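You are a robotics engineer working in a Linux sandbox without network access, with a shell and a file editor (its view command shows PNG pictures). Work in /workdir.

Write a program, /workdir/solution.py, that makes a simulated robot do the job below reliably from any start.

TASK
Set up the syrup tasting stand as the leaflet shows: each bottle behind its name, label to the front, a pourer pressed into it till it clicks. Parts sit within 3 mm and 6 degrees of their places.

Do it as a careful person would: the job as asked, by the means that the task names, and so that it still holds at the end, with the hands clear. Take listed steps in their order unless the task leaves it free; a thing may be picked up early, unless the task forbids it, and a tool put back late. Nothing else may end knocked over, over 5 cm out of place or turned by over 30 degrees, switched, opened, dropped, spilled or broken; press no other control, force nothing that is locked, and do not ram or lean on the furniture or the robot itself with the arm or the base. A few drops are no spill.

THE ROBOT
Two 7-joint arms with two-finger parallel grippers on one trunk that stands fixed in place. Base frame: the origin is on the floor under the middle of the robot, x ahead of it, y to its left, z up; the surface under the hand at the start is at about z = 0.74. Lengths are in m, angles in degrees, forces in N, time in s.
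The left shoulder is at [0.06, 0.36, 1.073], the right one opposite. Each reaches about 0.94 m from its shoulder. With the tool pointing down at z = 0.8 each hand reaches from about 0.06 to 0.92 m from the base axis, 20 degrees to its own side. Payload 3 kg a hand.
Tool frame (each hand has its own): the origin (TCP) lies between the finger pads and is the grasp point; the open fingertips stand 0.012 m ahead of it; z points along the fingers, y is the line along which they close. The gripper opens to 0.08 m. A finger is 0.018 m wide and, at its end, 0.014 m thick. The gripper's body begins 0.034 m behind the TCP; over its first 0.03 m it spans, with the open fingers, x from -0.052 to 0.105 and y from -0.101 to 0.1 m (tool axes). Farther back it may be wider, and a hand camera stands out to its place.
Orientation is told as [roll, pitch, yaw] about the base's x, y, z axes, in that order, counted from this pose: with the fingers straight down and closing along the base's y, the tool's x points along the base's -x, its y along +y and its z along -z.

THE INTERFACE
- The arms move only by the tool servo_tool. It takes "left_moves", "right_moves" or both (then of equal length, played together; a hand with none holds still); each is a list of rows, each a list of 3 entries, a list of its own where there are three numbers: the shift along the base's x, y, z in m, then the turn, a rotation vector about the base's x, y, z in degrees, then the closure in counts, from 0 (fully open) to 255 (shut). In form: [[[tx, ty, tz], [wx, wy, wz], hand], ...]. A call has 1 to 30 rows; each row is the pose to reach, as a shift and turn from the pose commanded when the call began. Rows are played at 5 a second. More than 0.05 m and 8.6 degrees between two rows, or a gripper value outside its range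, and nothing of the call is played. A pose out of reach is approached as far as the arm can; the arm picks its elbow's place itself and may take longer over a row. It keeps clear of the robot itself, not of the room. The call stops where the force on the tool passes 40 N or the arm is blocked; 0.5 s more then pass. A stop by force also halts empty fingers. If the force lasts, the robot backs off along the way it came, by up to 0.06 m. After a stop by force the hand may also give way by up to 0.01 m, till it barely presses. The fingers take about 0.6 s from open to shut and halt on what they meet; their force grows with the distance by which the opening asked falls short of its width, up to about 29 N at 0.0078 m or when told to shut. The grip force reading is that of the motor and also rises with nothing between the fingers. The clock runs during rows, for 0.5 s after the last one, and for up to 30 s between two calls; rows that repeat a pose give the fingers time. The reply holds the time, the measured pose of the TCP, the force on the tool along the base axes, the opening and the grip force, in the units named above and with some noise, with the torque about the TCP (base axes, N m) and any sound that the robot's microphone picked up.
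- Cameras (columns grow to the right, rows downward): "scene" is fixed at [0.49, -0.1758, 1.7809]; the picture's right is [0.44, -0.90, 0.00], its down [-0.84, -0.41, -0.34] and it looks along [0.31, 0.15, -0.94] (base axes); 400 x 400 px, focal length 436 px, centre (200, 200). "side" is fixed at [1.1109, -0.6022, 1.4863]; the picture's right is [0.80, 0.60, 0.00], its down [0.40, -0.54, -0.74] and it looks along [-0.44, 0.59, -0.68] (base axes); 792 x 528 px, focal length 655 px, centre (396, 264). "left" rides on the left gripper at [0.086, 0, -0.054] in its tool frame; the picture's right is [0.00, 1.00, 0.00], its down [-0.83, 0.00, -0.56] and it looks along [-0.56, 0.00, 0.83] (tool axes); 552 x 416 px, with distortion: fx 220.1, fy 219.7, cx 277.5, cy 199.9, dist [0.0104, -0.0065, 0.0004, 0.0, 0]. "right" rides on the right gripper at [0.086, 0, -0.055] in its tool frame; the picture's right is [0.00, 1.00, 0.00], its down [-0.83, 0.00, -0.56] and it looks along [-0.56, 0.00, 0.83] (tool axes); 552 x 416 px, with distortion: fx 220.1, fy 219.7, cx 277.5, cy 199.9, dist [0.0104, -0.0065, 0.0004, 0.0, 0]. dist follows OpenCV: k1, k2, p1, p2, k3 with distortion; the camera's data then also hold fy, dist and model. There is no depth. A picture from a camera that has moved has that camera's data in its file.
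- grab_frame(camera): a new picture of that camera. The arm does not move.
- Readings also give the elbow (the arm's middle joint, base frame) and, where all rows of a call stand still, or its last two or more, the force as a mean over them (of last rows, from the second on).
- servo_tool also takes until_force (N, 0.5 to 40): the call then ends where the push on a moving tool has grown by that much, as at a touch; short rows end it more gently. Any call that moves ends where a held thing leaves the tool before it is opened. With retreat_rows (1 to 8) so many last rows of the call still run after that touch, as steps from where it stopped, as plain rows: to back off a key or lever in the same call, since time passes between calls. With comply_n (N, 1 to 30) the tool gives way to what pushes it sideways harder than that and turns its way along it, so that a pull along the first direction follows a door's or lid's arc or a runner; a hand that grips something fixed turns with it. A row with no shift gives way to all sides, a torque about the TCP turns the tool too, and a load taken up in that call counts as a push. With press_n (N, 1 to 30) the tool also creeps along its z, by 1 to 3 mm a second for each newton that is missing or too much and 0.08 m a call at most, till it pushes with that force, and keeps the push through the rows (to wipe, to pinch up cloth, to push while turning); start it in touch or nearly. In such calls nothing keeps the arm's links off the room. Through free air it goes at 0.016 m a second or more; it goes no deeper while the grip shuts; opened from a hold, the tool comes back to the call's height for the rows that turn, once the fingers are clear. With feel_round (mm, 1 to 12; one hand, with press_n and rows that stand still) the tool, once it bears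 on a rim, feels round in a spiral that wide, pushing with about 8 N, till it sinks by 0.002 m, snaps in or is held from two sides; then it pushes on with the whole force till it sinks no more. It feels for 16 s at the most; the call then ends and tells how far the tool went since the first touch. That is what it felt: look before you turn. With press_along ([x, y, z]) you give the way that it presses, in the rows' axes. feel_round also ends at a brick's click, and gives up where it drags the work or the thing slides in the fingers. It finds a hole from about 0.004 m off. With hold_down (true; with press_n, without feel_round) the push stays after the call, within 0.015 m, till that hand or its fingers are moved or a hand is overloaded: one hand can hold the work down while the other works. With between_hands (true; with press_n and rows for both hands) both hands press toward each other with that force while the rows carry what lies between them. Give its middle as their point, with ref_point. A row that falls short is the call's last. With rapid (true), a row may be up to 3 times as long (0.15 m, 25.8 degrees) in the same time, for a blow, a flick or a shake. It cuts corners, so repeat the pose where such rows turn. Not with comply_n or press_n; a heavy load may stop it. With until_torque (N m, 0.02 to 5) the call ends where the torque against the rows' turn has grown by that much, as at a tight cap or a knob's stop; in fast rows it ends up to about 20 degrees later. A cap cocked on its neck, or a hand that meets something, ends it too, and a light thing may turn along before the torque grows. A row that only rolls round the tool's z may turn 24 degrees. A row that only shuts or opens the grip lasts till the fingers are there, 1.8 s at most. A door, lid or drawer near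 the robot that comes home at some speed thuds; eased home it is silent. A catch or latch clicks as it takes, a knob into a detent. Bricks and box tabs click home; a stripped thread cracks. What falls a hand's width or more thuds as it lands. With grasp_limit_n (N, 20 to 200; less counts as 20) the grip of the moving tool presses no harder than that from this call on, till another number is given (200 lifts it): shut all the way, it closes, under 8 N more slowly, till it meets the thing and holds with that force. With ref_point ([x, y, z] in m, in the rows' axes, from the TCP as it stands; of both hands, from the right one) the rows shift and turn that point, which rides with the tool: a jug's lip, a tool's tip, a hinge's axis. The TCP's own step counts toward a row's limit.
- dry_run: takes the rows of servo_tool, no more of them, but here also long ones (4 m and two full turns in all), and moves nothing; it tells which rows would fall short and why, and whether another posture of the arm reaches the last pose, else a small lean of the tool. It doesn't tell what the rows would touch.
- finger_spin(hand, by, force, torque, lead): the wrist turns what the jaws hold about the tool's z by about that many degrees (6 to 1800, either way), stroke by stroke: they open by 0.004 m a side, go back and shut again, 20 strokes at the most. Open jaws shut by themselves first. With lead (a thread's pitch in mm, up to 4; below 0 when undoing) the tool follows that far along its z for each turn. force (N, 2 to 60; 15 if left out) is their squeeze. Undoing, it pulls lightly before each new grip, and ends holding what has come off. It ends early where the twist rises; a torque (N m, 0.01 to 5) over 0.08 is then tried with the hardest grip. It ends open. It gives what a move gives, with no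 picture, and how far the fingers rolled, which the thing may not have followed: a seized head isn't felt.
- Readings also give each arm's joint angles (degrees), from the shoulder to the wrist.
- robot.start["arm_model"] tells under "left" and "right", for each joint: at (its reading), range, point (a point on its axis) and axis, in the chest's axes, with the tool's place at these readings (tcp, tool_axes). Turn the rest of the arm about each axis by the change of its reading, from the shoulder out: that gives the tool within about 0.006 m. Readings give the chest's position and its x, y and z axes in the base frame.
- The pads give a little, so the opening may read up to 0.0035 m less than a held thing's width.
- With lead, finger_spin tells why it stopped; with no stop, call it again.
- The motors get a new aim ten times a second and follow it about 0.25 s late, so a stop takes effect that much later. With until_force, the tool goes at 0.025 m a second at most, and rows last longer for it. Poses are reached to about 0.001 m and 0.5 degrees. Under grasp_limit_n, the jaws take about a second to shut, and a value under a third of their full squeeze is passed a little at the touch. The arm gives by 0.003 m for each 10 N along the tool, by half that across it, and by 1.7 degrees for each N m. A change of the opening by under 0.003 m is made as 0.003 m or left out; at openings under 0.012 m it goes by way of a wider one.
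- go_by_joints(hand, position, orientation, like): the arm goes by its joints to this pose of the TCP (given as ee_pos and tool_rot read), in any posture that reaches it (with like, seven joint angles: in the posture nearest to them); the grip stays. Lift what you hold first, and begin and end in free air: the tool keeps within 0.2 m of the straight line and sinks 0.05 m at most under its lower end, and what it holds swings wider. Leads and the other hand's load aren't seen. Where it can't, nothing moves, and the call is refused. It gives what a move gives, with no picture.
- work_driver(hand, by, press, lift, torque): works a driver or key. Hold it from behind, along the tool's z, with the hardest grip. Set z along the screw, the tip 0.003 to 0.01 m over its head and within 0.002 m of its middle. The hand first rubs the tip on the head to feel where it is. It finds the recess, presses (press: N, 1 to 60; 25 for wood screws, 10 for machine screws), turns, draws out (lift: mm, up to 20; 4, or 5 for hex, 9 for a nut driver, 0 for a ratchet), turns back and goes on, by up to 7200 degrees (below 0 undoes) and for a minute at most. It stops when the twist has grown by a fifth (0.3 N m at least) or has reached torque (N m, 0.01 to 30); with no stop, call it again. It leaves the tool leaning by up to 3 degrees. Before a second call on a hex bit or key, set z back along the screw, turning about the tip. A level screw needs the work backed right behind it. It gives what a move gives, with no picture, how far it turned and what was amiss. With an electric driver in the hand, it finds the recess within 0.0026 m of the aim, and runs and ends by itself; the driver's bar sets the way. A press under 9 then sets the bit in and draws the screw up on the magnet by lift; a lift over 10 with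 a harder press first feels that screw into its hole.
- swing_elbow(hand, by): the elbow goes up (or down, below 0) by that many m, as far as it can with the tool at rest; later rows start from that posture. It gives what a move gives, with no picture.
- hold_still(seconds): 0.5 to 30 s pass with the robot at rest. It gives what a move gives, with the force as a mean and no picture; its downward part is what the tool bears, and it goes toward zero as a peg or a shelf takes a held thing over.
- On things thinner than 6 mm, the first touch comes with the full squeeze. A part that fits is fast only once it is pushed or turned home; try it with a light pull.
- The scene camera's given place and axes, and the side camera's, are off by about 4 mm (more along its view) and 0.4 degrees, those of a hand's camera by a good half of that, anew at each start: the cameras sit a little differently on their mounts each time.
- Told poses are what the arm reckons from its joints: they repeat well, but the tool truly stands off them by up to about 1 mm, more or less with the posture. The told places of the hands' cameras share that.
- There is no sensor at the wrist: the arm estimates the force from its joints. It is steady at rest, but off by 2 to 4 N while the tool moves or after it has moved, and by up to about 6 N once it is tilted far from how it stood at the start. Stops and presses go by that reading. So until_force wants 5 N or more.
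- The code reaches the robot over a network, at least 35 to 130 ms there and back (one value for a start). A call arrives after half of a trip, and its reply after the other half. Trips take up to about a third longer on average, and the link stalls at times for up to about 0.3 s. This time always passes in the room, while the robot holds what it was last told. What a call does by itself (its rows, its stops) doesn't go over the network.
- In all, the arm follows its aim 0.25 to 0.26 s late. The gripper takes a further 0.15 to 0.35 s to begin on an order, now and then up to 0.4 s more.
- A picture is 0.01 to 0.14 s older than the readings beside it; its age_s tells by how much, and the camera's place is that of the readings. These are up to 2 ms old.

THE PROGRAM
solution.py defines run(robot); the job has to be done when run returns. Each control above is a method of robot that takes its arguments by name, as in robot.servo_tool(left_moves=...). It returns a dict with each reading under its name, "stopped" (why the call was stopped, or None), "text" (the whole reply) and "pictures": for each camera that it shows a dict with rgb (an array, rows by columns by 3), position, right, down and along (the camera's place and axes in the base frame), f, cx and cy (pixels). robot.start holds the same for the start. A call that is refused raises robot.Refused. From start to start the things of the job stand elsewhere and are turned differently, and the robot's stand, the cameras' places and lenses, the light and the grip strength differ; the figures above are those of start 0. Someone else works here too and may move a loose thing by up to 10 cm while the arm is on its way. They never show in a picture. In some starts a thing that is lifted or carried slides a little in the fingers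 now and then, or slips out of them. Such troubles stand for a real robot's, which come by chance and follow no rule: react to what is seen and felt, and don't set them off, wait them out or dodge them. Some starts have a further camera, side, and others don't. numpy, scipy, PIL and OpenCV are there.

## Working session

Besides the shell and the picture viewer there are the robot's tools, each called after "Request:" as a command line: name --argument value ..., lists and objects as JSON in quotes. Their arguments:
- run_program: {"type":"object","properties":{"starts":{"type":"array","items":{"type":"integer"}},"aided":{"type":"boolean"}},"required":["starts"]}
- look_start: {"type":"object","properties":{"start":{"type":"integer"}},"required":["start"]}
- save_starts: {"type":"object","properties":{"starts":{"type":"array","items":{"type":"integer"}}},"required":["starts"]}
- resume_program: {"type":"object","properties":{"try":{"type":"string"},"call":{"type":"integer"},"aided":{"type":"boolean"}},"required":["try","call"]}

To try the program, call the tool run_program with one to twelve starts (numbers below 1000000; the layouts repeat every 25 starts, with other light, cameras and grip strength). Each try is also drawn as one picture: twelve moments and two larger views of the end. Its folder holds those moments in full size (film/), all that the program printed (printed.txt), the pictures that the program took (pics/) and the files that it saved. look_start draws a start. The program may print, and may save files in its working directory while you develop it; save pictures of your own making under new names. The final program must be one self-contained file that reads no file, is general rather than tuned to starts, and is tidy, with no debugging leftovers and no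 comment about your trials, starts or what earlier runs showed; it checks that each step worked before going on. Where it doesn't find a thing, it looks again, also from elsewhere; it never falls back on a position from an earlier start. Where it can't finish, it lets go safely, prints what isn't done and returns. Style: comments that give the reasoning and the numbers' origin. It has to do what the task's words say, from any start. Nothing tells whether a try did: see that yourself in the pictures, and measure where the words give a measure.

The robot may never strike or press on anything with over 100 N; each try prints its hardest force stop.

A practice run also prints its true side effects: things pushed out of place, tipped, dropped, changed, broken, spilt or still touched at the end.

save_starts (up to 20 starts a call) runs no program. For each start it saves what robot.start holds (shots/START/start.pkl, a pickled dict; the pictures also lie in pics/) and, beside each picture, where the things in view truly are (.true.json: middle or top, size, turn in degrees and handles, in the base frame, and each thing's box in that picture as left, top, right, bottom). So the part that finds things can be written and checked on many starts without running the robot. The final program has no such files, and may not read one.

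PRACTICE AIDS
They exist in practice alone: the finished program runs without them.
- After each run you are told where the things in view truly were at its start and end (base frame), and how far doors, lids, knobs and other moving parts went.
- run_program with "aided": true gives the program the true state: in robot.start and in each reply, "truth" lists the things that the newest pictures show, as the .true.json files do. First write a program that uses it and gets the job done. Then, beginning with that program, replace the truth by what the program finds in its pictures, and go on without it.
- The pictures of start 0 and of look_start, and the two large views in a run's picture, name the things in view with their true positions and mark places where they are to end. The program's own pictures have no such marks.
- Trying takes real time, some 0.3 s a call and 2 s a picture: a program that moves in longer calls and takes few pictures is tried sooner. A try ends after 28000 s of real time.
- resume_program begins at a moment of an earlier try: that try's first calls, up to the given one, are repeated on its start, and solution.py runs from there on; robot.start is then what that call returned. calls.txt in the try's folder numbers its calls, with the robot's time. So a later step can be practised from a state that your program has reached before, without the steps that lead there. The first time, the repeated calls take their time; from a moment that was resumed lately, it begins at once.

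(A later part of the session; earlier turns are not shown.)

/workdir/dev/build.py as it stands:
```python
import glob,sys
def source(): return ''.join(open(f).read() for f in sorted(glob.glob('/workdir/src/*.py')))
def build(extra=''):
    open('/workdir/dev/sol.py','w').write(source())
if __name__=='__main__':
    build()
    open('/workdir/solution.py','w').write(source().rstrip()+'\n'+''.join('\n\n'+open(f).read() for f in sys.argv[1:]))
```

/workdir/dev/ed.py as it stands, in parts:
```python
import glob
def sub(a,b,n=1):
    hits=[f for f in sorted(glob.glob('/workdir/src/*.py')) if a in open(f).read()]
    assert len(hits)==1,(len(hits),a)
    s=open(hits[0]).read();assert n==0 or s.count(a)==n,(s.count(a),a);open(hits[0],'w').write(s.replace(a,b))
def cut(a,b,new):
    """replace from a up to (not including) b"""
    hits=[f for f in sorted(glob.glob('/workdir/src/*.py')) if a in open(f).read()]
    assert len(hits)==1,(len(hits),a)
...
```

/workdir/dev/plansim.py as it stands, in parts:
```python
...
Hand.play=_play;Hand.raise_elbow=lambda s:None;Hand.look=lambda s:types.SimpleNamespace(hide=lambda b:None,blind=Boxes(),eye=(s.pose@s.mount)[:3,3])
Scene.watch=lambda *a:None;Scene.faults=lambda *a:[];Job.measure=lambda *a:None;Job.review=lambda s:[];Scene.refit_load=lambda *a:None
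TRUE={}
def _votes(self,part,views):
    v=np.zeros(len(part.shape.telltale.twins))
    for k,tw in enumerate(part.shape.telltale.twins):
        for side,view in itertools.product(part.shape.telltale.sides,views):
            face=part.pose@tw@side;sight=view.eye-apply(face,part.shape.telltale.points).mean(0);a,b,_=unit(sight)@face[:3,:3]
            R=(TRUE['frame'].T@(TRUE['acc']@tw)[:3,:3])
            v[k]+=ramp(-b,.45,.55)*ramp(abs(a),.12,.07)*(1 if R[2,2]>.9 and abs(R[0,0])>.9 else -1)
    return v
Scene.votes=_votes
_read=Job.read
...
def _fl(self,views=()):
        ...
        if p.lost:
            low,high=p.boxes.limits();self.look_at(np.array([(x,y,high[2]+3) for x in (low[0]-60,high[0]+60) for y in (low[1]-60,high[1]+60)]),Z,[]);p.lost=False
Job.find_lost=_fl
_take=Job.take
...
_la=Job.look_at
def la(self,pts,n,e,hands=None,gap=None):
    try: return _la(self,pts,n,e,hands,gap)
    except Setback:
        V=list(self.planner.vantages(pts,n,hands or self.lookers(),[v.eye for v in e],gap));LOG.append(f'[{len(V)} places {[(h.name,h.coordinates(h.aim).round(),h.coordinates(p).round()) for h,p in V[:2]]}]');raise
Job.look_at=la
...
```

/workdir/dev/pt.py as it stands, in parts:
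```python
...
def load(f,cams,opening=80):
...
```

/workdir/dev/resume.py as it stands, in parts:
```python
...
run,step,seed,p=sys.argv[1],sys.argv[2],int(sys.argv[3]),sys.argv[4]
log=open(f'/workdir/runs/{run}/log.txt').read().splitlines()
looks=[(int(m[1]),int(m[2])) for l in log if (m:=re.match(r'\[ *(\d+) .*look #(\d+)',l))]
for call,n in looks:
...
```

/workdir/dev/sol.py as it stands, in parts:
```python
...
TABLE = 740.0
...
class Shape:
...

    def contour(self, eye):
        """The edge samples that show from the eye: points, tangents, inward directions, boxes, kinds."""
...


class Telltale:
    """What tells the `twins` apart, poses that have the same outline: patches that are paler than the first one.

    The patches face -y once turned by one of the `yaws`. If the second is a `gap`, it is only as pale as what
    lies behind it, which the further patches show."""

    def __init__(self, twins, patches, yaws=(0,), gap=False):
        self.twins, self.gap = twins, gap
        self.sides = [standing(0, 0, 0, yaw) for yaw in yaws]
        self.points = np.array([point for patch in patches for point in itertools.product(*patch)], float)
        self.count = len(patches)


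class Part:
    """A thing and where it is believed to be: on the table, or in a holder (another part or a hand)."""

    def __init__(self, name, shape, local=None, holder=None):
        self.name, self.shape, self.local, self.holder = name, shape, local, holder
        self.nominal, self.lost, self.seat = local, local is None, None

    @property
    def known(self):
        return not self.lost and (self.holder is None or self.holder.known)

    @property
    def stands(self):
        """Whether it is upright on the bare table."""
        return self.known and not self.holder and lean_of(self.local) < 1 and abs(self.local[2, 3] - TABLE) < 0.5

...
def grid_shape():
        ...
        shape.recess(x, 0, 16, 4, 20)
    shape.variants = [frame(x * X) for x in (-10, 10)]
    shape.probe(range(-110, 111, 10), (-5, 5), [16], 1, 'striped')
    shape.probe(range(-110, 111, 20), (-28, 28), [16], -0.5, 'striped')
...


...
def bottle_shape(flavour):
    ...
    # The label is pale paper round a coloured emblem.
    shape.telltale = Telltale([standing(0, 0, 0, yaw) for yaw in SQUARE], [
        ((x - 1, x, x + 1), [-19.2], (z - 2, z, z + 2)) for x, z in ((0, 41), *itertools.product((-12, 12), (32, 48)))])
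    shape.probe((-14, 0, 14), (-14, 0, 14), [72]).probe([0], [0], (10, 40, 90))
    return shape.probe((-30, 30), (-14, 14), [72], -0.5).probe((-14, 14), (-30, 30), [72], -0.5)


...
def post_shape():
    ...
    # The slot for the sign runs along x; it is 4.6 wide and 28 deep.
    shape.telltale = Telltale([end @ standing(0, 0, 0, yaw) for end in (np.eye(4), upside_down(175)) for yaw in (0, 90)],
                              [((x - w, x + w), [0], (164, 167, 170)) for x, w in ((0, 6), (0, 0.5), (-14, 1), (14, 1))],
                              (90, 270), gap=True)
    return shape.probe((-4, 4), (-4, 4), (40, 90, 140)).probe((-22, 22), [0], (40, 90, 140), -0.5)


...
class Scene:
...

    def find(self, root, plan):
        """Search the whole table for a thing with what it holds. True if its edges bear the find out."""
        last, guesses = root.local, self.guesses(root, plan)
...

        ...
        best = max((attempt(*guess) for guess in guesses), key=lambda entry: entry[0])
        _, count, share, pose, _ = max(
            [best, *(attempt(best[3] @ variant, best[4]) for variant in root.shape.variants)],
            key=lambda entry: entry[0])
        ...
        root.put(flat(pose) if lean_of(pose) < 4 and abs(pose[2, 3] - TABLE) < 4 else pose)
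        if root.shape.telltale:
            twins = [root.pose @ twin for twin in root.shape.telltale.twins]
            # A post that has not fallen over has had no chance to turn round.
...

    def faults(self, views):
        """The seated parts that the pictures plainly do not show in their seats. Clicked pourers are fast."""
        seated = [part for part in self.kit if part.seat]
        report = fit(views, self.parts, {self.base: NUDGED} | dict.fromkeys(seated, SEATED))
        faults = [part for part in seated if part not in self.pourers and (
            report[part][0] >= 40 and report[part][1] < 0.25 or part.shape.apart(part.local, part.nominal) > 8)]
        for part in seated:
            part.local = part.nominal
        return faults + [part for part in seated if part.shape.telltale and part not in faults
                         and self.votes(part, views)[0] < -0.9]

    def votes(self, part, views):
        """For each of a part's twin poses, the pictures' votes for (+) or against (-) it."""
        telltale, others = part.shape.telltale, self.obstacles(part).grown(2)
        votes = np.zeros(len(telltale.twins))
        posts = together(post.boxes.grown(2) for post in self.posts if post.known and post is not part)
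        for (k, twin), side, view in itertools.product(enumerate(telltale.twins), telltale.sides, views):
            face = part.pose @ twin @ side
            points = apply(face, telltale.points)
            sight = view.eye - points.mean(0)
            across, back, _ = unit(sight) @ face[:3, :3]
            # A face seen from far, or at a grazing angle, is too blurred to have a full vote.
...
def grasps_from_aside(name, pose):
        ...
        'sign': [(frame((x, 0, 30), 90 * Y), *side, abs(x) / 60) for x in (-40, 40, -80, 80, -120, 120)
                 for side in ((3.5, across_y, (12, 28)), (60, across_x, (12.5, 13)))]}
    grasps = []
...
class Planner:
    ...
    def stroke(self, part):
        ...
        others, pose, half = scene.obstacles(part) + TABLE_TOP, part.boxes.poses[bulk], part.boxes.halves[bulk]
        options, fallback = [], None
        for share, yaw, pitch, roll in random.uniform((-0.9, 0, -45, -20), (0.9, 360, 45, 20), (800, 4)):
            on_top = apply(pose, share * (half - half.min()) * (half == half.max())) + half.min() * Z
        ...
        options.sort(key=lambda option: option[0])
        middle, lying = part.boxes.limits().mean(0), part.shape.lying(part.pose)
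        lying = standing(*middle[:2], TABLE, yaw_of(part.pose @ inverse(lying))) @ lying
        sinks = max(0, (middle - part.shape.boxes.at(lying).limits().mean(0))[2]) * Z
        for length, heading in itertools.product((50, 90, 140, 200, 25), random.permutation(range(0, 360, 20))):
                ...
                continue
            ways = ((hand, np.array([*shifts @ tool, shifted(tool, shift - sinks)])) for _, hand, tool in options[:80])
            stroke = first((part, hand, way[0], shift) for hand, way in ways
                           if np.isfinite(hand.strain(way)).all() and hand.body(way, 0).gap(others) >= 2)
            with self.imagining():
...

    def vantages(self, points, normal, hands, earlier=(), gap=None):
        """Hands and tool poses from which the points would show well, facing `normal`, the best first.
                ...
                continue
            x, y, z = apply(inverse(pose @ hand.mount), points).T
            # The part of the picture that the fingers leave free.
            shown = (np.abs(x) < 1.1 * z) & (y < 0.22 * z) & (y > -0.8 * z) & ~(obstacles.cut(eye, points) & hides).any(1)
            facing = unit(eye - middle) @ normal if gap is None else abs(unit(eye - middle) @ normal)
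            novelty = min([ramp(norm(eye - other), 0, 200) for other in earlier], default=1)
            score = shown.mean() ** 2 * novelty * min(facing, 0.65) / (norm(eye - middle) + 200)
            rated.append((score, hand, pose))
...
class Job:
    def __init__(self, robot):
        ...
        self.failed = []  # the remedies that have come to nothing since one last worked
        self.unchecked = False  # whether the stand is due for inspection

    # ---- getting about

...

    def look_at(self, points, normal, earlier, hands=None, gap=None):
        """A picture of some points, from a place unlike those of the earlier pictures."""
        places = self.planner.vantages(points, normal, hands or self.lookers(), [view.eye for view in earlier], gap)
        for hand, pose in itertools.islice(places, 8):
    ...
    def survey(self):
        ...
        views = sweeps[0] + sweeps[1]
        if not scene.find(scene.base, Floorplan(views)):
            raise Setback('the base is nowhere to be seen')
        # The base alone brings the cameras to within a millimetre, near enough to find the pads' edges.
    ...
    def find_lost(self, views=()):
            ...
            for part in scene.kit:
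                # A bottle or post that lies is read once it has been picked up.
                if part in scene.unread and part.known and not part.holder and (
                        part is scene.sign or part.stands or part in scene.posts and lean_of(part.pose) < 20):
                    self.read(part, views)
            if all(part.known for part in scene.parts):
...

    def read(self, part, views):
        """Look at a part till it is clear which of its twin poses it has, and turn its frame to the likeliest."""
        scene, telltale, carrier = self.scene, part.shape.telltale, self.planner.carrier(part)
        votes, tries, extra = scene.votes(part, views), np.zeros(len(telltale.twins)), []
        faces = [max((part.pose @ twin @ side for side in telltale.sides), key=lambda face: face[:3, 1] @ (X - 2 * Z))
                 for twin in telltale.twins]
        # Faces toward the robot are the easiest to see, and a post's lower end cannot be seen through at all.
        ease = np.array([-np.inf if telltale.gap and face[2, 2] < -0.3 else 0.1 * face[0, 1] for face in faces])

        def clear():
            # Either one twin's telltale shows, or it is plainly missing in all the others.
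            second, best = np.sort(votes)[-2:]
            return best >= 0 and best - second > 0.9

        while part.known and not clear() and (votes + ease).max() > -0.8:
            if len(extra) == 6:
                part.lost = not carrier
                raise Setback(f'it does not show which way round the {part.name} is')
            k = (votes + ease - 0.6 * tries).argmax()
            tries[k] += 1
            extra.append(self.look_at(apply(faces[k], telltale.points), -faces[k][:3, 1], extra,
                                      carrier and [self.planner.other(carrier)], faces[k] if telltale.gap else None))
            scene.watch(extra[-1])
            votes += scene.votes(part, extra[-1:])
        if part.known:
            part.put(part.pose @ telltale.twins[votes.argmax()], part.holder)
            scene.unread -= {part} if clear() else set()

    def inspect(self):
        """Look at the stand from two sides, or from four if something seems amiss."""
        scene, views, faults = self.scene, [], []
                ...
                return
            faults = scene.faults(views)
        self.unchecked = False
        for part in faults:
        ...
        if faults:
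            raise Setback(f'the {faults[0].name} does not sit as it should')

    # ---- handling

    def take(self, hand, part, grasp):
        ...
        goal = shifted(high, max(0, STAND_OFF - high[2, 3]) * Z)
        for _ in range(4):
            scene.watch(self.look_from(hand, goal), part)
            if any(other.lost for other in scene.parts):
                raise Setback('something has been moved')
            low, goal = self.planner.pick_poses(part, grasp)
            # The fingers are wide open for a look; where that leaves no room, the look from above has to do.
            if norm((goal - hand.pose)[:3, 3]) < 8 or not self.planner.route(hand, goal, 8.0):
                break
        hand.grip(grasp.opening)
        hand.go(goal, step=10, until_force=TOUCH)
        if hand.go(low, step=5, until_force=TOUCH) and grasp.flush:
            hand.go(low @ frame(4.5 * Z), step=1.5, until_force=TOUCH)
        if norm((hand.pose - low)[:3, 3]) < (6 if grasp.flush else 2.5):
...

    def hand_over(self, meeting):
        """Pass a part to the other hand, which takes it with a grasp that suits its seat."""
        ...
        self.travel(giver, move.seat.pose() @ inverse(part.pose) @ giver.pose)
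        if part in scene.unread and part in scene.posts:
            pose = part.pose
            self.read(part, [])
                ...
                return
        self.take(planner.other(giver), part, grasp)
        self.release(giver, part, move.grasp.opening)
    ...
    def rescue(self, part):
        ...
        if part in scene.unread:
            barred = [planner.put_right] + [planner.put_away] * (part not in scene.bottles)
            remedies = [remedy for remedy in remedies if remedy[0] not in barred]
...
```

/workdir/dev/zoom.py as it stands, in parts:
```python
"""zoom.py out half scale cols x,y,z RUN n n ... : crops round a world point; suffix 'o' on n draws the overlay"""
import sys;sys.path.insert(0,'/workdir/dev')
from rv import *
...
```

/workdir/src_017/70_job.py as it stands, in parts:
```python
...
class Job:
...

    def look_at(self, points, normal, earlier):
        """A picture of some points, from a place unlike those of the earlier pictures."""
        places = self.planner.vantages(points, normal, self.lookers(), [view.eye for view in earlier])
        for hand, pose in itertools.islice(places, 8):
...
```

View /workdir/v/a.png

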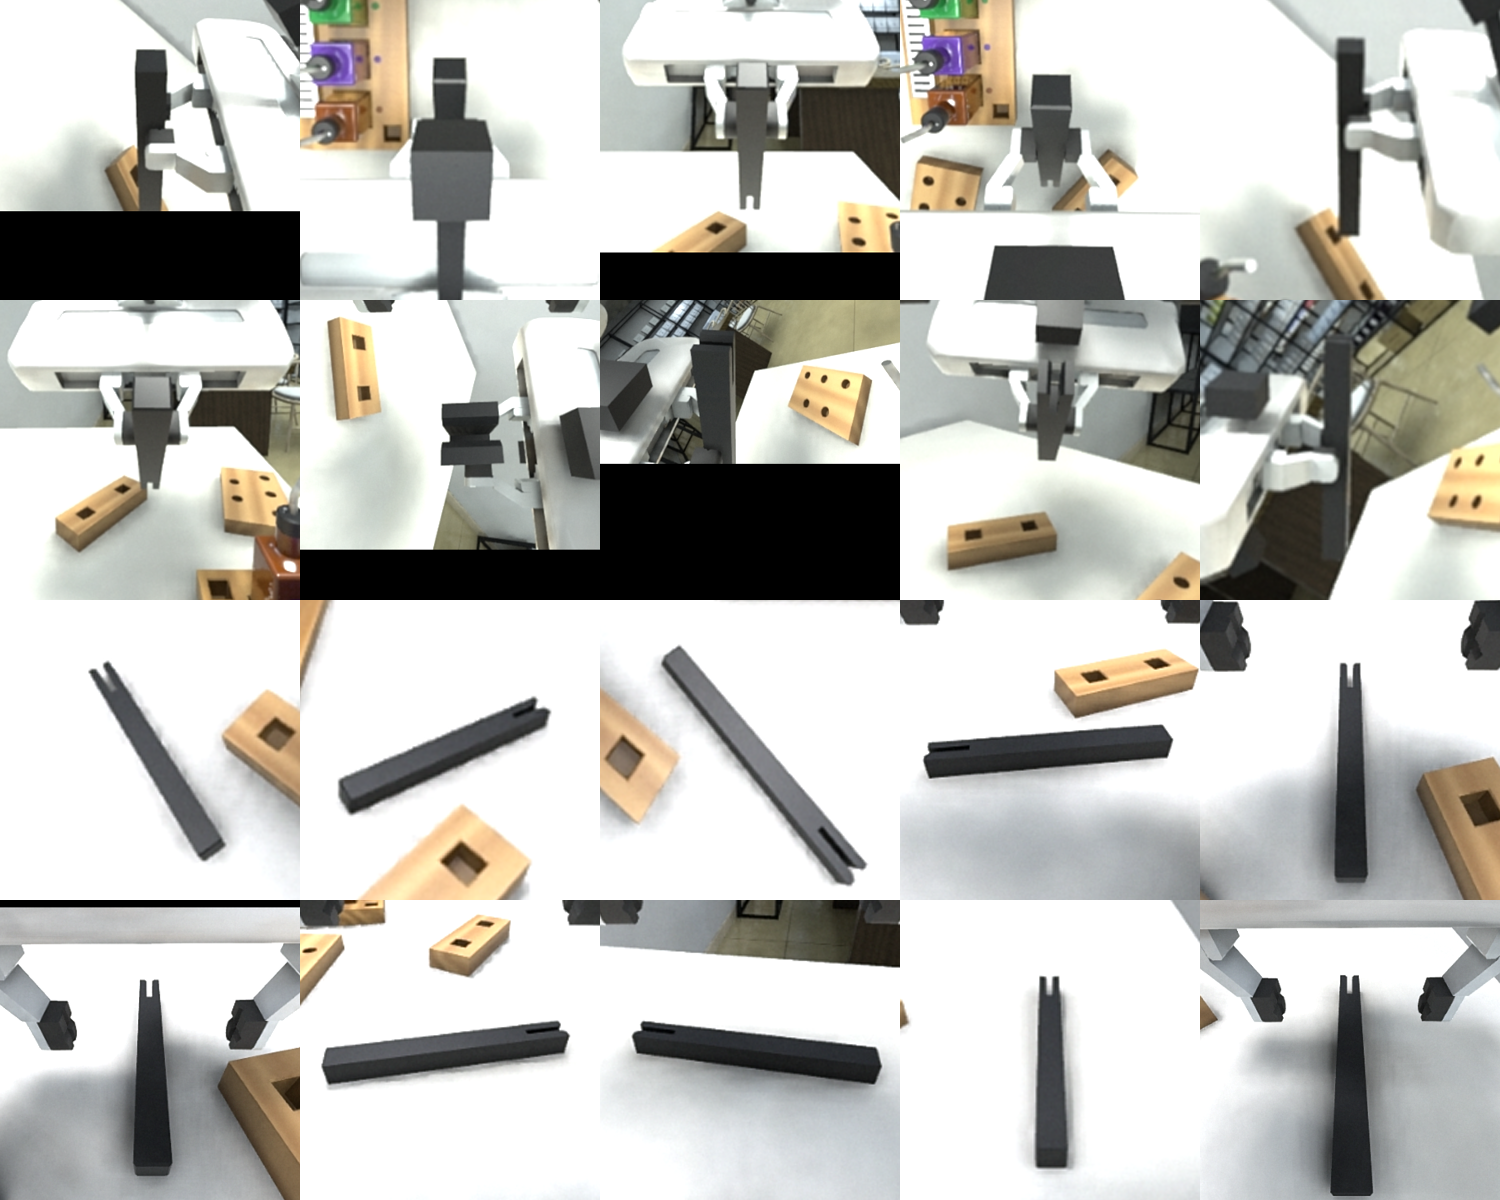

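```bash
cd /workdir && cat > dev/lying.py <<'E'
"""collect (run, post pose, views) for lying posts"""
import sys;sys.path.insert(0,'/workdir/dev')
from zoom import *
import re
out=[]
for run in sorted(glob.glob('/workdir/runs/01[89]*')+glob.glob('/workdir/runs/02*')):
    run=run.split('/')[-1];L=open(f'/workdir/runs/{run}/log.txt').read().splitlines();looks=[];cur=None
    for l in L:
        if m:=re.search(r'look #(\d+)',l): looks.append(int(m[1]))
        if re.search(r'\] +search post',l): cur=len(looks)
        if re.search(r'\] +rescue post',l) and cur is not None:
            ns=looks[cur:];cur=None
            try: job,_=restore(run,ns[-1]+1)
            except FileNotFoundError: continue
            P=[p for p in job.scene.posts if not p.holder and lean_of(p.pose)>45]
            if P: out.append((run,ns[-6:]+[ns[-1]+1],job.scene.posts.index(P[0])))
print(len(out));pickle.dump(out,open('/workdir/dev/lying.pkl','wb'))
for o in out:print(o)
E
python3 dev/lying.py
```

```text
25
('019_start57', [69, 70, 71, 72, 73, 74], 0)
('019_start57', [74, 75, 76, 77, 78, 79], 0)
('019_start57', [79, 80, 81, 82, 83], 0)
('019_start57', [93, 94, 95, 96, 97, 98, 99], 0)
('019_start57', [99, 100, 101, 102, 103, 104], 0)
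('019_start57', [104, 105, 106, 107, 108, 109], 0)
('020_start62', [86, 87, 88, 89, 90], 0)
('020_start62', [90, 91, 92, 93], 0)
('020_start62', [93, 94, 95, 96], 0)
('020_start62', [96, 97, 98, 99], 0)
('020_start63', [105, 106, 107, 108, 109], 1)
('020_start63', [126, 127, 128, 129], 1)
('020_start63', [138, 139, 140, 141], 1)
('020_start63', [148, 149, 150, 151], 1)
('020_start64', [75, 76, 77, 78, 79, 80], 1)
('020_start64', [80, 81, 82, 83, 84], 1)
('020_start64', [84, 85, 86, 87, 88], 1)
('020_start64', [88, 89, 90, 91, 92], 1)
('020_start68', [71, 72, 73, 74, 75, 76], 1)
('020_start68', [76, 77, 78, 79], 1)
('020_start68', [112, 113, 114, 115], 1)
('020_start68', [136, 137, 138, 139], 1)
('020_start72', [80, 81, 82, 83, 84, 85, 86], 1)
('020_start73', [122, 123, 124, 125, 126], 1)
('020_start73', [200, 201, 202, 203], 1)
```

```bash
cd /workdir && cat > /tmp/a.py <<'E'
import sys;sys.path.insert(0,'/workdir/dev')
from zoom import *
D=pickle.load(open('/workdir/dev/lying.pkl','rb'));ims=[]
for i in (0,3,6,10,14,18,20,22,23,24):
    run,ns,k=D[i];job,_=restore(run,ns[-1]);p=job.scene.posts[k];S=job.scene
    V=[restore(run,n)[1] for n in ns];print(run,p.pose[:3,3].round(),round(lean_of(p.pose)))
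    V=sorted([v for v in V if v.sees(apply(p.pose,[[0,0,0],[0,0,175]])).all()],key=lambda v:norm(v.eye-apply(p.pose,[0,0,87])))
    for v in (V+V[-1:]*2)[:2]:
        for z in (14,161): ims.append(np.uint8(255*(zoom(v,apply(p.pose,[0,0,z]),26,150,None,250)/255)**.6))
sheet(ims,'/workdir/v/a.png',8,1)
E
python3 /tmp/a.py
```

```text
019_start57 [ 852. -122.  920.] 180
019_start57 [ 817. -205.  921.] 180
020_start62 [882.  85. 748.] 90
020_start63 [ 921. -126.  750.] 90
020_start64 [944. -88. 749.] 90
020_start68 [ 766. -283.  749.] 90
020_start68 [ 782. -397.  749.] 90
020_start72 [ 748. -294.  749.] 90
020_start73 [ 730. -213.  774.] 90
020_start73 [ 758. -341.  749.] 90
```

View /workdir/v/a.png

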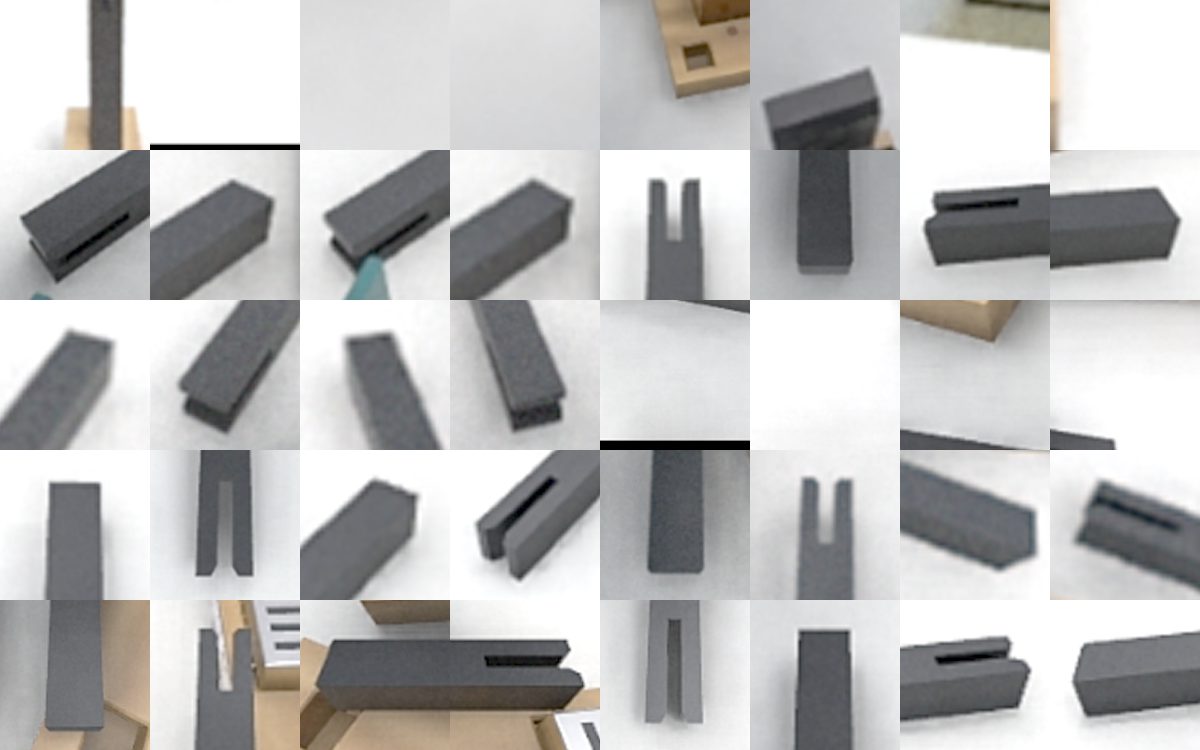

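```bash
cd /workdir && cat > /tmp/a.py <<'E'
import sys;sys.path.insert(0,'/workdir/dev')
from zoom import *
D=pickle.load(open('/workdir/dev/lying.pkl','rb'));rows=[]
def stats(S,p,v):
    T=p.shape.telltale;others=S.obstacles(p).grown(2);out=[]
    for (k,tw),side in itertools.product(enumerate(T.twins),T.sides):
        face=p.pose@tw@side;pts=apply(face,[(x,-9,z) for zs in ((152,155,158,161,164),(129,132,135,138,141)) for x in (-.7,.7) for z in zs])
        sight=v.eye-pts.mean(0);a,b,c=unit(sight)@face[:3,:3]
        if -b>.2 and norm(sight)<600 and v.sees(pts,others).all():
            s,pl=v.sample(v.rgb,v.pixels(pts)).mean(1).reshape(2,-1).mean(1);out.append((k,norm(sight),a,-b,c,np.log(s/pl),pl))
    return out
for i,(run,ns,k) in enumerate(D):
    if i<6: continue
    job,_=restore(run,ns[-1]);p=job.scene.posts[k];S=job.scene
    R=np.array(sum((stats(S,p,restore(run,n)[1]) for n in ns),[]))
    sc=[np.abs(R[(R[:,0]==k)&(R[:,3]>.4),5]).mean() if ((R[:,0]==k)&(R[:,3]>.4)).any() else 0 for k in range(4)];true=np.argmax(sc)
    print(run,np.round(sc,2));rows+=[(r[0]==true,0,*r[1:]) for r in R]
for run in sorted(glob.glob('/workdir/runs/01[89]*')+glob.glob('/workdir/runs/02*')):
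    run=run.split('/')[-1];N=len(glob.glob(f'/workdir/runs/{run}/v*.pkl'))
    for n in range(max(11,N-14),N+1):
        job,v=restore(run,n)
        for p in job.scene.posts:
            if p.known and p.holder and p.holder.name!='jaws' and not job.scene.sign.seat and not any(h.load for h in job.hands): rows+=[(r[0]==0,1,*r[1:]) for r in stats(job.scene,p,v) if r[0]<2]
R=np.array(rows);np.save('/tmp/R.npy',R)
for up in (0,1):
  for d0,d1 in((0,200),(200,300),(300,400),(400,600)):
    for f0,f1 in((.2,.35),(.35,.5),(.5,1)):
        m=(R[:,1]==up)&(R[:,2]>=d0)&(R[:,2]<d1)&(R[:,4]>=f0)&(R[:,4]<f1)
        q=lambda x:f'{len(x)} {np.percentile(np.abs(x),[0,10,50,90,100]).round(2)}' if len(x) else '-'
        if m.any():print(up,d0,f0,'slot',q(R[m&(R[:,0]==1),6]),'solid',q(R[m&(R[:,0]==0),6]))
E
python3 /tmp/a.py
```

```text
020_start62 [0.03 0.05 2.52 0.04]
020_start62 [0.07 0.03 0.   0.02]
020_start62 [0.06 0.04 0.   0.02]
020_start62 [0.   0.01 0.04 0.03]
020_start63 [0.02 0.03 0.05 1.34]
020_start63 [0.07 1.43 0.02 0.05]
020_start63 [0.07 0.03 0.09 1.51]
020_start63 [0.02 1.43 0.03 0.09]
020_start64 [0.97 0.05 0.06 0.02]
020_start64 [1.26 0.06 0.05 0.03]
020_start64 [0.07 0.93 0.02 0.08]
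020_start64 [0.07 0.81 0.02 0.05]
020_start68 [0.07 0.04 0.01 0.06]
020_start68 [0.02 0.04 0.09 0.88]
020_start68 [0.02 1.51 0.   0.04]
020_start68 [0.04 1.38 0.02 0.03]
020_start72 [0.04 1.02 0.02 0.04]
020_start73 [0.   0.85 0.13 0.11]
020_start73 [0.05 0.01 1.97 0.04]
0 0 0.2 slot 1 [0.05 0.05 0.05 0.05 0.05] solid 1 [0.1 0.1 0.1 0.1 0.1]
0 0 0.35 slot - solid 1 [0.13 0.13 0.13 0.13 0.13]
0 0 0.5 slot 7 [0.07 0.29 0.82 2.2  2.52] solid 13 [0.01 0.01 0.07 0.2  0.37]
0 200 0.2 slot 4 [0.06 0.08 0.13 0.56 0.75] solid 5 [0.   0.01 0.04 0.07 0.07]
0 200 0.35 slot 3 [0.81 0.83 0.93 1.19 1.26] solid 13 [0.   0.01 0.05 0.12 0.15]
0 200 0.5 slot 19 [0.73 0.94 1.8  2.49 2.86] solid 53 [0.   0.01 0.02 0.1  0.13]
0 300 0.2 slot 4 [0.   0.02 0.15 0.3  0.31] solid 16 [0.02 0.03 0.08 0.46 0.52]
0 300 0.35 slot 13 [0.01 0.04 0.08 0.91 1.28] solid 8 [0.   0.01 0.04 0.07 0.09]
0 300 0.5 slot 11 [0.02 0.03 1.17 1.7  1.77] solid 60 [0.   0.01 0.04 0.06 0.14]
0 400 0.2 slot - solid 5 [0.02 0.04 0.07 0.08 0.08]
0 400 0.35 slot - solid 4 [0.   0.01 0.03 0.06 0.06]
0 400 0.5 slot 5 [0.45 0.55 1.02 1.11 1.12] solid 16 [0.   0.   0.02 0.06 0.08]
1 0 0.2 slot 11 [0.3  0.51 0.57 3.01 3.01] solid 2 [0.07 0.11 0.28 0.45 0.49]
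1 0 0.35 slot 5 [1.   1.48 2.59 3.35 3.44] solid 6 [0.02 0.03 0.12 0.19 0.23]
1 0 0.5 slot 19 [0.02 0.05 0.51 2.13 2.4 ] solid 21 [0.01 0.02 0.05 0.09 0.11]
1 200 0.2 slot 20 [0.42 0.54 0.73 1.05 1.3 ] solid 9 [0.   0.01 0.06 0.21 0.43]
1 200 0.35 slot 17 [0.02 0.04 0.74 1.21 2.09] solid 12 [0.01 0.01 0.04 0.15 0.16]
1 200 0.5 slot 26 [0.   0.51 1.5  2.04 2.26] solid 40 [0.   0.01 0.05 0.09 0.2 ]
1 300 0.2 slot 6 [0.07 0.08 0.42 0.61 0.66] solid 5 [0.04 0.04 0.06 0.09 0.1 ]
1 300 0.35 slot 2 [0.18 0.28 0.66 1.04 1.14] solid 9 [0.01 0.03 0.07 0.14 0.18]
1 300 0.5 slot 27 [0.08 0.27 1.16 1.94 2.26] solid 21 [0.01 0.04 0.06 0.15 0.19]
1 400 0.2 slot - solid 16 [0.01 0.02 0.12 0.46 0.54]
1 400 0.35 slot 1 [0.24 0.24 0.24 0.24 0.24] solid 2 [0.14 0.15 0.17 0.2  0.2 ]
1 400 0.5 slot 43 [0.01 0.14 0.61 1.34 2.1 ] solid 9 [0.01 0.03 0.05 0.13 0.13]
```

```bash
cd /workdir && cp -r src src_020 && cat > /tmp/e.py <<'E'
import sys;sys.path.insert(0,'/workdir/dev')
from ed import *
# --- telltales
cut('class Telltale:','class Part:','''class Telltale:
    """What tells the `twins` apart, poses that have the same outline: patches that differ from the first one.

    The patches face -y once turned by one of the `yaws`. They are paler, or else one of them lies in a `slot`."""

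    def __init__(self, twins, patches, yaws=(0,), slot=False):
        self.twins, self.slot = twins, slot
        self.sides = [standing(0, 0, 0, yaw) for yaw in yaws]
        self.points = np.array([point for patch in patches for point in itertools.product(*patch)], float)
        self.count = len(patches)

    def vote(self, face, view):
        """From -1 to 1: how plainly a picture shows the patches on a face that has this pose."""
        points = apply(face, self.points)
        sight = view.eye - points.mean(0)
        facing = -unit(sight) @ face[:3, 1]
        plain, *patches = view.sample(view.rgb, view.pixels(points)).min(1).reshape(self.count, -1).mean(1) + 0.01
        # A face seen from far, or at a grazing angle, is too blurred to have a full vote.
        if self.slot:
            # Shading changes the face by under a fifth; the slot is less than half as bright, or shows the table.
            evidence = (np.abs(np.log(np.divide(patches, plain))).max() - 0.35) / 0.15
            return np.clip(evidence, -1, 1) * ramp(facing, 0.35, 0.55) * ramp(norm(sight), 450, 280)
        # The pale patches are paler by 0.2 of white or more; mirror images on bare glaze by under 0.1.
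        evidence = (min(patches) - plain - 0.08) / 0.07
        return np.clip(evidence, -1, 1) * ramp(facing, 0.2, 0.4) * ramp(norm(sight), 800, 450)


''')
cut("    shape.telltale = Telltale([end @ standing","    return shape.probe((-4, 4)",'''    shape.telltale = Telltale(
        [end @ standing(0, 0, 0, yaw) for end in (np.eye(4), upside_down(175)) for yaw in (90, 0)[::-1]],
        [((x - 0.7, x + 0.7), [-9], range(z, z + 13, 3)) for x, z in ((0, 129), (-2, 152), (0, 152), (2, 152))],
        (90, 270), slot=True)
'''.replace("(90, 0)[::-1]","(0, 90)"))
cut("        votes = np.zeros(len(telltale.twins))\n        posts =",None,'''        votes = np.zeros(len(telltale.twins))
        for (k, twin), side, view in itertools.product(enumerate(telltale.twins), telltale.sides, views):
            face = part.pose @ twin @ side
            if view.sees(apply(face, telltale.points), others).all():
                votes[k] += telltale.vote(face, view)
        return votes
''')
cut("    def read(self, part, views):","    def inspect(self):",'''    def read(self, part, views):
        """Look at a part till it is clear which of its twin poses it has, and turn its frame to the likeliest."""
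        scene, telltale = self.scene, part.shape.telltale
        votes, extra = scene.votes(part, views), []
        faces = np.array([[part.pose @ twin @ side for side in telltale.sides] for twin in telltale.twins])
        # Faces that look up or toward the robot are the easiest to see.
        ease = np.where(faces[..., 2, 1] > 0.3, -np.inf, faces[..., :3, 1] @ (X - 2 * Z) / 10)

        def clear():
            # Either one twin's telltale shows, or it is plainly missing in all the others.
            second, best = np.sort(votes)[-2:]
            return best >= 0 and best - second > 0.9

        for _ in range(8):
            if clear() or part.lost:
                break
            k = np.unravel_index((votes[:, None] + ease).argmax(), ease.shape)
            ease[k] -= 0.6
            with contextlib.suppress(Setback):
                extra.append(self.look_at(apply(faces[k], telltale.points), -faces[k][:3, 1], extra))
                scene.watch(extra[-1])
                votes += scene.votes(part, extra[-1:])
        if part.known and clear():
            part.put(part.pose @ telltale.twins[votes.argmax()])
            scene.unread.remove(part)
        elif part.stands and votes.max() > -0.8:
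            part.lost = True
            raise Setback(f'it does not show which way round the {part.name} is')

''')
sub('''                # A bottle or post that lies is read once it has been picked up.
                if part in scene.unread and part.known and not part.holder and (
                        part is scene.sign or part.stands or part in scene.posts and lean_of(part.pose) < 20):
''','''                # A bottle that lies is read once it has been stood up.
                if part in scene.unread and part.known and not part.holder and (
                        part.stands or part not in scene.bottles):
''')
cut("        if part in scene.unread and part in scene.posts:\n            pose = part.pose","        self.take(planner.other(giver)","")
sub('''[planner.put_right] + [planner.put_away] * (part not in scene.bottles)''','''[planner.put_right] + [planner.put_away, planner.meeting] * (part not in scene.bottles)''')
sub('''    def look_at(self, points, normal, earlier, hands=None, gap=None):''','''    def look_at(self, points, normal, earlier):''')
sub('''self.planner.vantages(points, normal, hands or self.lookers(), [view.eye for view in earlier], gap)''','''self.planner.vantages(points, normal, self.lookers(), [view.eye for view in earlier])''')
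cut("    def vantages(self","            x, y, z = apply(inverse(pose @ hand.mount), points).T",'''    def vantages(self, points, normal, hands, earlier):
        """Hands and tool poses from which the points would show well, facing `normal`, the best first."""
        middle, rated = np.mean(points, 0), []
        obstacles = self.scene.obstacles(*hands) + TABLE_TOP
        # What the points lie in does not hide them.
        hides = ~obstacles.cut(middle, middle[None] + 0.01)[0]
        for hand, yaw, pitch, height, slant in itertools.product(
                hands, range(0, 360, 20), (0, 20), (140, 190, 250, 320), (15, 28, 40)):
            eye = apply(standing(*middle + height * Z, yaw), -height * np.tan(np.radians(slant + pitch)) * X)
            pose = tool_pose((0, 0, 0), yaw, -pitch)
            pose[:3, 3] = eye - apply(pose, hand.mount[:3, 3])
            if not hand.strain(pose)[0] < 0.7:
                continue
''')
sub('''            shown = (np.abs(x) < 1.1 * z) & (y < 0.22 * z) & (y > -0.8 * z) & ~(obstacles.cut(eye, points) & hides).any(1)
            facing = unit(eye - middle) @ normal if gap is None else abs(unit(eye - middle) @ normal)
''','''            shown = (np.abs(x) < 1.1 * z) & (y < 0.22 * z) & (y > -0.8 * z)
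            shown &= ~(obstacles.cut(eye, points) & hides).any(1)
            facing = unit(eye - middle) @ normal
''')
# --- finding
sub('''    def find(self, root, plan):
        """Search the whole table for a thing with what it holds. True if its edges bear the find out."""''','''    def find(self, root, plan, least=0.35):
        """Search the whole table for a thing with what it holds. True if that share of its edges bear it out."""''')
cut("        _, count, share, pose, _ = max(\n","        if root.shape.telltale:\n            twins",'''        for _ in range(4):
            rival = max((attempt(best[3] @ variant, best[4]) for variant in root.shape.variants),
                        key=lambda entry: entry[0], default=best)
            best, gain = max(best, rival, key=lambda entry: entry[0]), rival[0] - best[0]
            if gain < 0.01 * best[0]:
                break
        _, count, share, pose, _ = best
        if share < least or count < 80:
            root.local, root.lost = last, True
            return False
        root.put(root.shape.settled(pose))
''')
sub('''        if not scene.find(scene.base, Floorplan(views)):
''','''        # Before that, the cameras' errors spoil many of the edges.
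        if not scene.find(scene.base, Floorplan(views), least=0.15):
''')
sub('''    def contour(self, eye):''','''    def laid(self, pose):
        """The nearest pose in which the shape lies on the table."""
        lying = self.lying(pose)
        return standing(*self.boxes.at(pose).limits().mean(0)[:2], TABLE, yaw_of(pose @ inverse(lying))) @ lying

    def settled(self, pose):
        """A measured pose, made to stand or lie truly on the table if it nearly does."""
        if lean_of(pose) < 4 and abs(pose[2, 3] - TABLE) < 4:
            return flat(pose)
        return self.laid(pose) if not self.rolls and self.apart(pose, self.laid(pose)) < 4 else pose

    def contour(self, eye):''')
sub('''        middle, lying = part.boxes.limits().mean(0), part.shape.lying(part.pose)
        lying = standing(*middle[:2], TABLE, yaw_of(part.pose @ inverse(lying))) @ lying
''','''        middle, lying = part.boxes.limits().mean(0), part.shape.laid(part.pose)
''')
sub('''    shape.variants = [frame(x * X) for x in (-10, 10)]
''','''    shape.variants = ([frame(x * X) for x in (-10, 10)]
                      + [frame(16 * Z, roll * X) @ frame(-16 * Z) for roll in (-70, -35, 35, 70)])
''')
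sub("(60, across_x, (12.5, 13))","(60, across_x, (12.5, 16))")
# --- inspection
cut("    def faults(self, views):","    def votes(self",'''    def faults(self, views):
        """The seated parts that the pictures plainly do not show in their seats, and how far along its slots
        the sign is off. Clicked pourers are fast."""
        seated, faults = [part for part in self.kit if part.seat], []
        report = fit(views, self.parts, {self.base: NUDGED} | dict.fromkeys(seated, SEATED))
        for part in (part for part in seated if part not in self.pourers):
            count, share = report[part]
            # With one end on the rim, a long part is 5 higher there; fits of level ones are out by 2 at most.
            slope = abs(part.local[2, 0]) * np.ptp(part.shape.boxes.limits()[:, 0])
            if (count >= 40 and share < 0.25 or part.shape.apart(part.local, part.nominal) > 10 or slope > 3.5
                    or part.shape.telltale and self.votes(part, views)[0] < -0.9):
                faults.append(part)
        offset = self.sign.local[0, 3] if self.sign.seat else 0.0
        for part in seated:
            part.local = part.nominal
        return faults, offset

''')
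sub('''            faults = scene.faults(views)
''','''            faults, offset = scene.faults(views)
''')
sub('''            raise Setback(f'the {faults[0].name} does not sit as it should')
''','''            raise Setback(f'the {faults[0].name} does not sit as it should')
        if abs(offset) > 1.5 and self.nudges < 2:
            self.nudge(scene.sign, -offset * scene.base.pose[:3, 0])
''')
sub('''    def hand_over(self, meeting):''','''    def nudge(self, part, shift):
        """Shift a seated part within its play, lifted just enough not to drag what holds it."""
        seat, move = part.seat, self.planner.best_move(part, part.seat)
        self.nudges += 1
        if move:
            self.unchecked = True
            self.take(move.hand, part, move.grasp)
            for step in (3 * Z, shift, -3 * Z):
                move.hand.go(shifted(move.hand.aim, step), step=1.5)
            part.put(seat.pose(), seat.holder, seat)
            self.release(move.hand, part, move.grasp.opening)

    def hand_over(self, meeting):''')
sub('''        self.unchecked = False  # whether the stand is due for inspection
''','''        self.unchecked = False  # whether the stand is due for inspection
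        self.nudges = 0
''')
E
python3 /tmp/e.py && python3 dev/build.py dev/tail.py && cat > /tmp/a.py <<'E'
import sys;sys.path.insert(0,'/workdir/dev')
from zoom import *
import re
D=pickle.load(open('/workdir/dev/lying.pkl','rb'))
for i,(run,ns,k) in enumerate(D):
    if i<6: continue
    job,_=restore(run,ns[-1]);p=job.scene.posts[k];S=job.scene;p.put(p.shape.settled(p.pose))
    print(run,S.votes(p,[restore(run,n)[1] for n in ns[:-1]]),end=' | ')
print()
for run in sorted(glob.glob('/workdir/runs/01[89]*')+glob.glob('/workdir/runs/02*')):
    run=run.split('/')[-1];L=open(f'/workdir/runs/{run}/log.txt').read().splitlines();ns=None;out=[]
    for l in L:
        if re.search(r'\] +inspect',l): ns=[]
        if ns is not None and (m:=re.search(r'look #(\d+)',l)):
            ns.append(int(m[1]))
            if len(ns)==2:
                job,v=restore(run,ns[1]);S=job.scene
                if any(p.seat for p in S.posts):
                    V=[restore(run,ns[0])[1],v];S.watch(v,S.base);vs=[];_v=S.votes;S.votes=lambda p,w:(r:=_v(p,w),vs.append(round(r[0],1)) if p in S.posts else 0)[0]
                    f,o=S.faults(V);out.append(f'{[p.name for p in f] or ""} {np.array(vs)} {o:.1f};')
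                ns=None
    if out:print(run,*out)
E
python3 /tmp/a.py
```

```text
020_start62 [-0.35 -3.08  1.   -1.75] | 020_start62 [-0.39 -2.29  0.   -2.04] | 020_start62 [-0.37 -2.28  0.   -2.04] | 020_start62 [ 0.   -2.03 -0.37 -2.28] | 020_start63 [-1.26 -2.66 -1.02  1.86] | 020_start63 [-2.    2.65 -2.   -3.  ] | 020_start63 [-1.2  -3.   -1.27  2.64] | 020_start63 [-1.    2.41 -0.61 -2.05] | 020_start64 [ 0.4  -2.7   0.   -1.91] | 020_start64 [ 0.75 -2.19 -0.87 -1.84] | 020_start64 [-2.19  0.75 -1.83 -0.86] | 020_start64 [-2.2   0.75 -1.84 -0.86] | 020_start68 [-0.93 -2.53 -1.   -2.6 ] | 020_start68 [-0.34 -2.93 -0.27  0.85] | 020_start68 [-0.49  2.39 -0.14 -2.03] | 020_start68 [-1.07  2.23 -1.32 -2.95] | 020_start72 [-0.68  1.23 -0.45 -0.71] | 020_start73 [ 0.    0.3  -0.35 -3.17] | 020_start73 [-2.73 -1.29  3.   -1.77] | 
018_start33  [-0.2  0. ] 0.0;  [0. 0.] 0.6;
019_start51 ['post'] [ 0.5 -0.9] 0.0;  [0. 0.] -0.6;
019_start53  [0.  0.2] 0.0;  [0. 0.] -0.2;
019_start58 ['post'] [-1.] 0.0;  [ 0.  -0.2] 0.0;  [0. 0.] 1.9;
020_start63  [ 0.  -0.2] 0.0;
020_start65  [-0.9] 0.0;  [ 0.  -0.2] 0.0;
020_start67  [0.  0.2] 0.0;
020_start68  [ 0.  -0.1] 0.0;  [0. 0.] -0.3;
020_start69  [0.  0.2] 0.0;  [0. 0.] -0.6;
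020_start71 ['drip grid'] [0.6 0.5] 0.0; ['drip grid'] [0. 0.] 3.2; ['drip grid'] [0. 0.] 2.9;
020_start72  [ 0.  -0.1] 0.0;  [0. 0.] 0.5;
020_start73  [-0.2  0. ] 0.0;  [0. 0.] 1.7;
```

```bash
cd /workdir && cat > /tmp/e.py <<'E'
import sys;sys.path.insert(0,'/workdir/dev')
from ed import *
sub('''        facing = -unit(sight) @ face[:3, 1]
''','''        across, facing, along = unit(sight) @ face[:3, :3] * (1, -1, 1)
''')
sub('''            return np.clip(evidence, -1, 1) * ramp(facing, 0.35, 0.55) * ramp(norm(sight), 450, 280)
''','''            # Seen straight from its open end, though, its floor looks like the face.
            least = -max(ramp(abs(across), 0.15, 0.25), ramp(along, 0.4, 0.2))
            return np.clip(evidence, least, 1) * ramp(facing, 0.35, 0.55) * ramp(norm(sight), 450, 280)
''')
cut("        options, fallback = [], None\n","        middle, lying = part.boxes",'''        draws = random.uniform((-0.95, 0, -60, -40), (0.95, 360, 60, 40), (6000, 4))
        tools = np.array([tool_pose(apply(pose, share * (half - half.min()) * (half == half.max())) + half.min() * Z,
                                    *angles) for share, *angles in draws])
        # It is the fingertips' lowest corner or edge that has to come down on the part.
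        tips = np.c_[np.clip(-5 * tools[:, 2, :2], -1, 1) * (8, 13), np.full(len(tools), 12)]
        tools[:, :3, 3] -= np.einsum('pij,pj->pi', tools[:, :3, :3], tips)
        costs = np.abs(draws[:, 0]) + np.abs(draws[:, 3]) / 20 + [hand.effort(tools) for hand in self.hands]
        tried = ((self.hands[h], tools[k]) for h, k in zip(*np.unravel_index(np.argsort(costs, None), costs.shape))
                 if np.isfinite(costs[h, k]))
        options, fallback = list(itertools.islice(
            ((hand, tool) for hand, tool in tried if hand.body([tool, shifted(tool, 25 * Z)], 0).gap(others) >= 2
             and hand.body(shifted(tool, 50 * Z), WIDE).gap(others) >= 6), 80)), None
''')
sub('''for _, hand, tool in options[:80])''','''for hand, tool in options)''')
sub('''hand.body(way, 0).gap(others) >= 2)''','''hand.body(way, 0).gap(others) >= 1.5)''')
E
python3 /tmp/e.py; python3 - <<'E'
import re
s=open('/workdir/dev/plansim.py').read()
i=s.index('def _votes');j=s.index('Scene.votes=_votes')
s=s[:i]+'''def _votes(self,part,views):
    v=np.zeros(len(part.shape.telltale.twins))
    for k,tw in enumerate(part.shape.telltale.twins):
        for side,view in itertools.product(part.shape.telltale.sides,views):
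            face=part.pose@tw@side;pts=apply(face,part.shape.telltale.points);sight=view.eye-pts.mean(0);a,b,_=unit(sight)@face[:3,:3]
            R=(TRUE['frame'].T@(TRUE['acc']@tw)[:3,:3])
            v[k]+=ramp(-b,.35,.55)*ramp(norm(sight),450,280)*(1 if R[2,2]>.9 and abs(R[0,0])>.9 else -1)*(not self.obstacles(part).grown(2).cut(view.eye,pts).any())
    return v
'''+s[j:]
s=s.replace("def la(self,pts,n,e,hands=None,gap=None):\n    try: return _la(self,pts,n,e,hands,gap)","def la(self,pts,n,e):\n    try: return _la(self,pts,n,e)").replace("hands or self.lookers(),[v.eye for v in e],gap)","self.lookers(),[v.eye for v in e])")
s=s.replace("Scene.faults=lambda *a:[]","Scene.faults=lambda *a:([],0)")
s=s.replace("for y in (low[1]-60,high[1]+60)]),Z,[]);p.lost=False","for y in (low[1]-60,high[1]+60)]),Z,[]);p.lost=False\n        if p in self.scene.unread and not p.holder and p in self.scene.posts: self.read(p,[])")
open('/workdir/dev/plansim.py','w').write(s)
E
time timeout 500 python3 dev/why.py 020_start62 020_start64 020_start65 | grep -v -E '^  (left|right)'
```

```text
020_start62 post
  drag ('right', array([  9., -49.,   0.])) [('put_right', False), ('meeting', False), ('lay_aside', False)]
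020_start64 post
  drag None [('put_right', False), ('meeting', False), ('lay_aside', False)]
020_start65 sign
  drag None [('put_right', False), ('meeting', False), ('lay_aside', False)]
real	0m6.716s
user	0m6.555s
sys	0m0.285s
```

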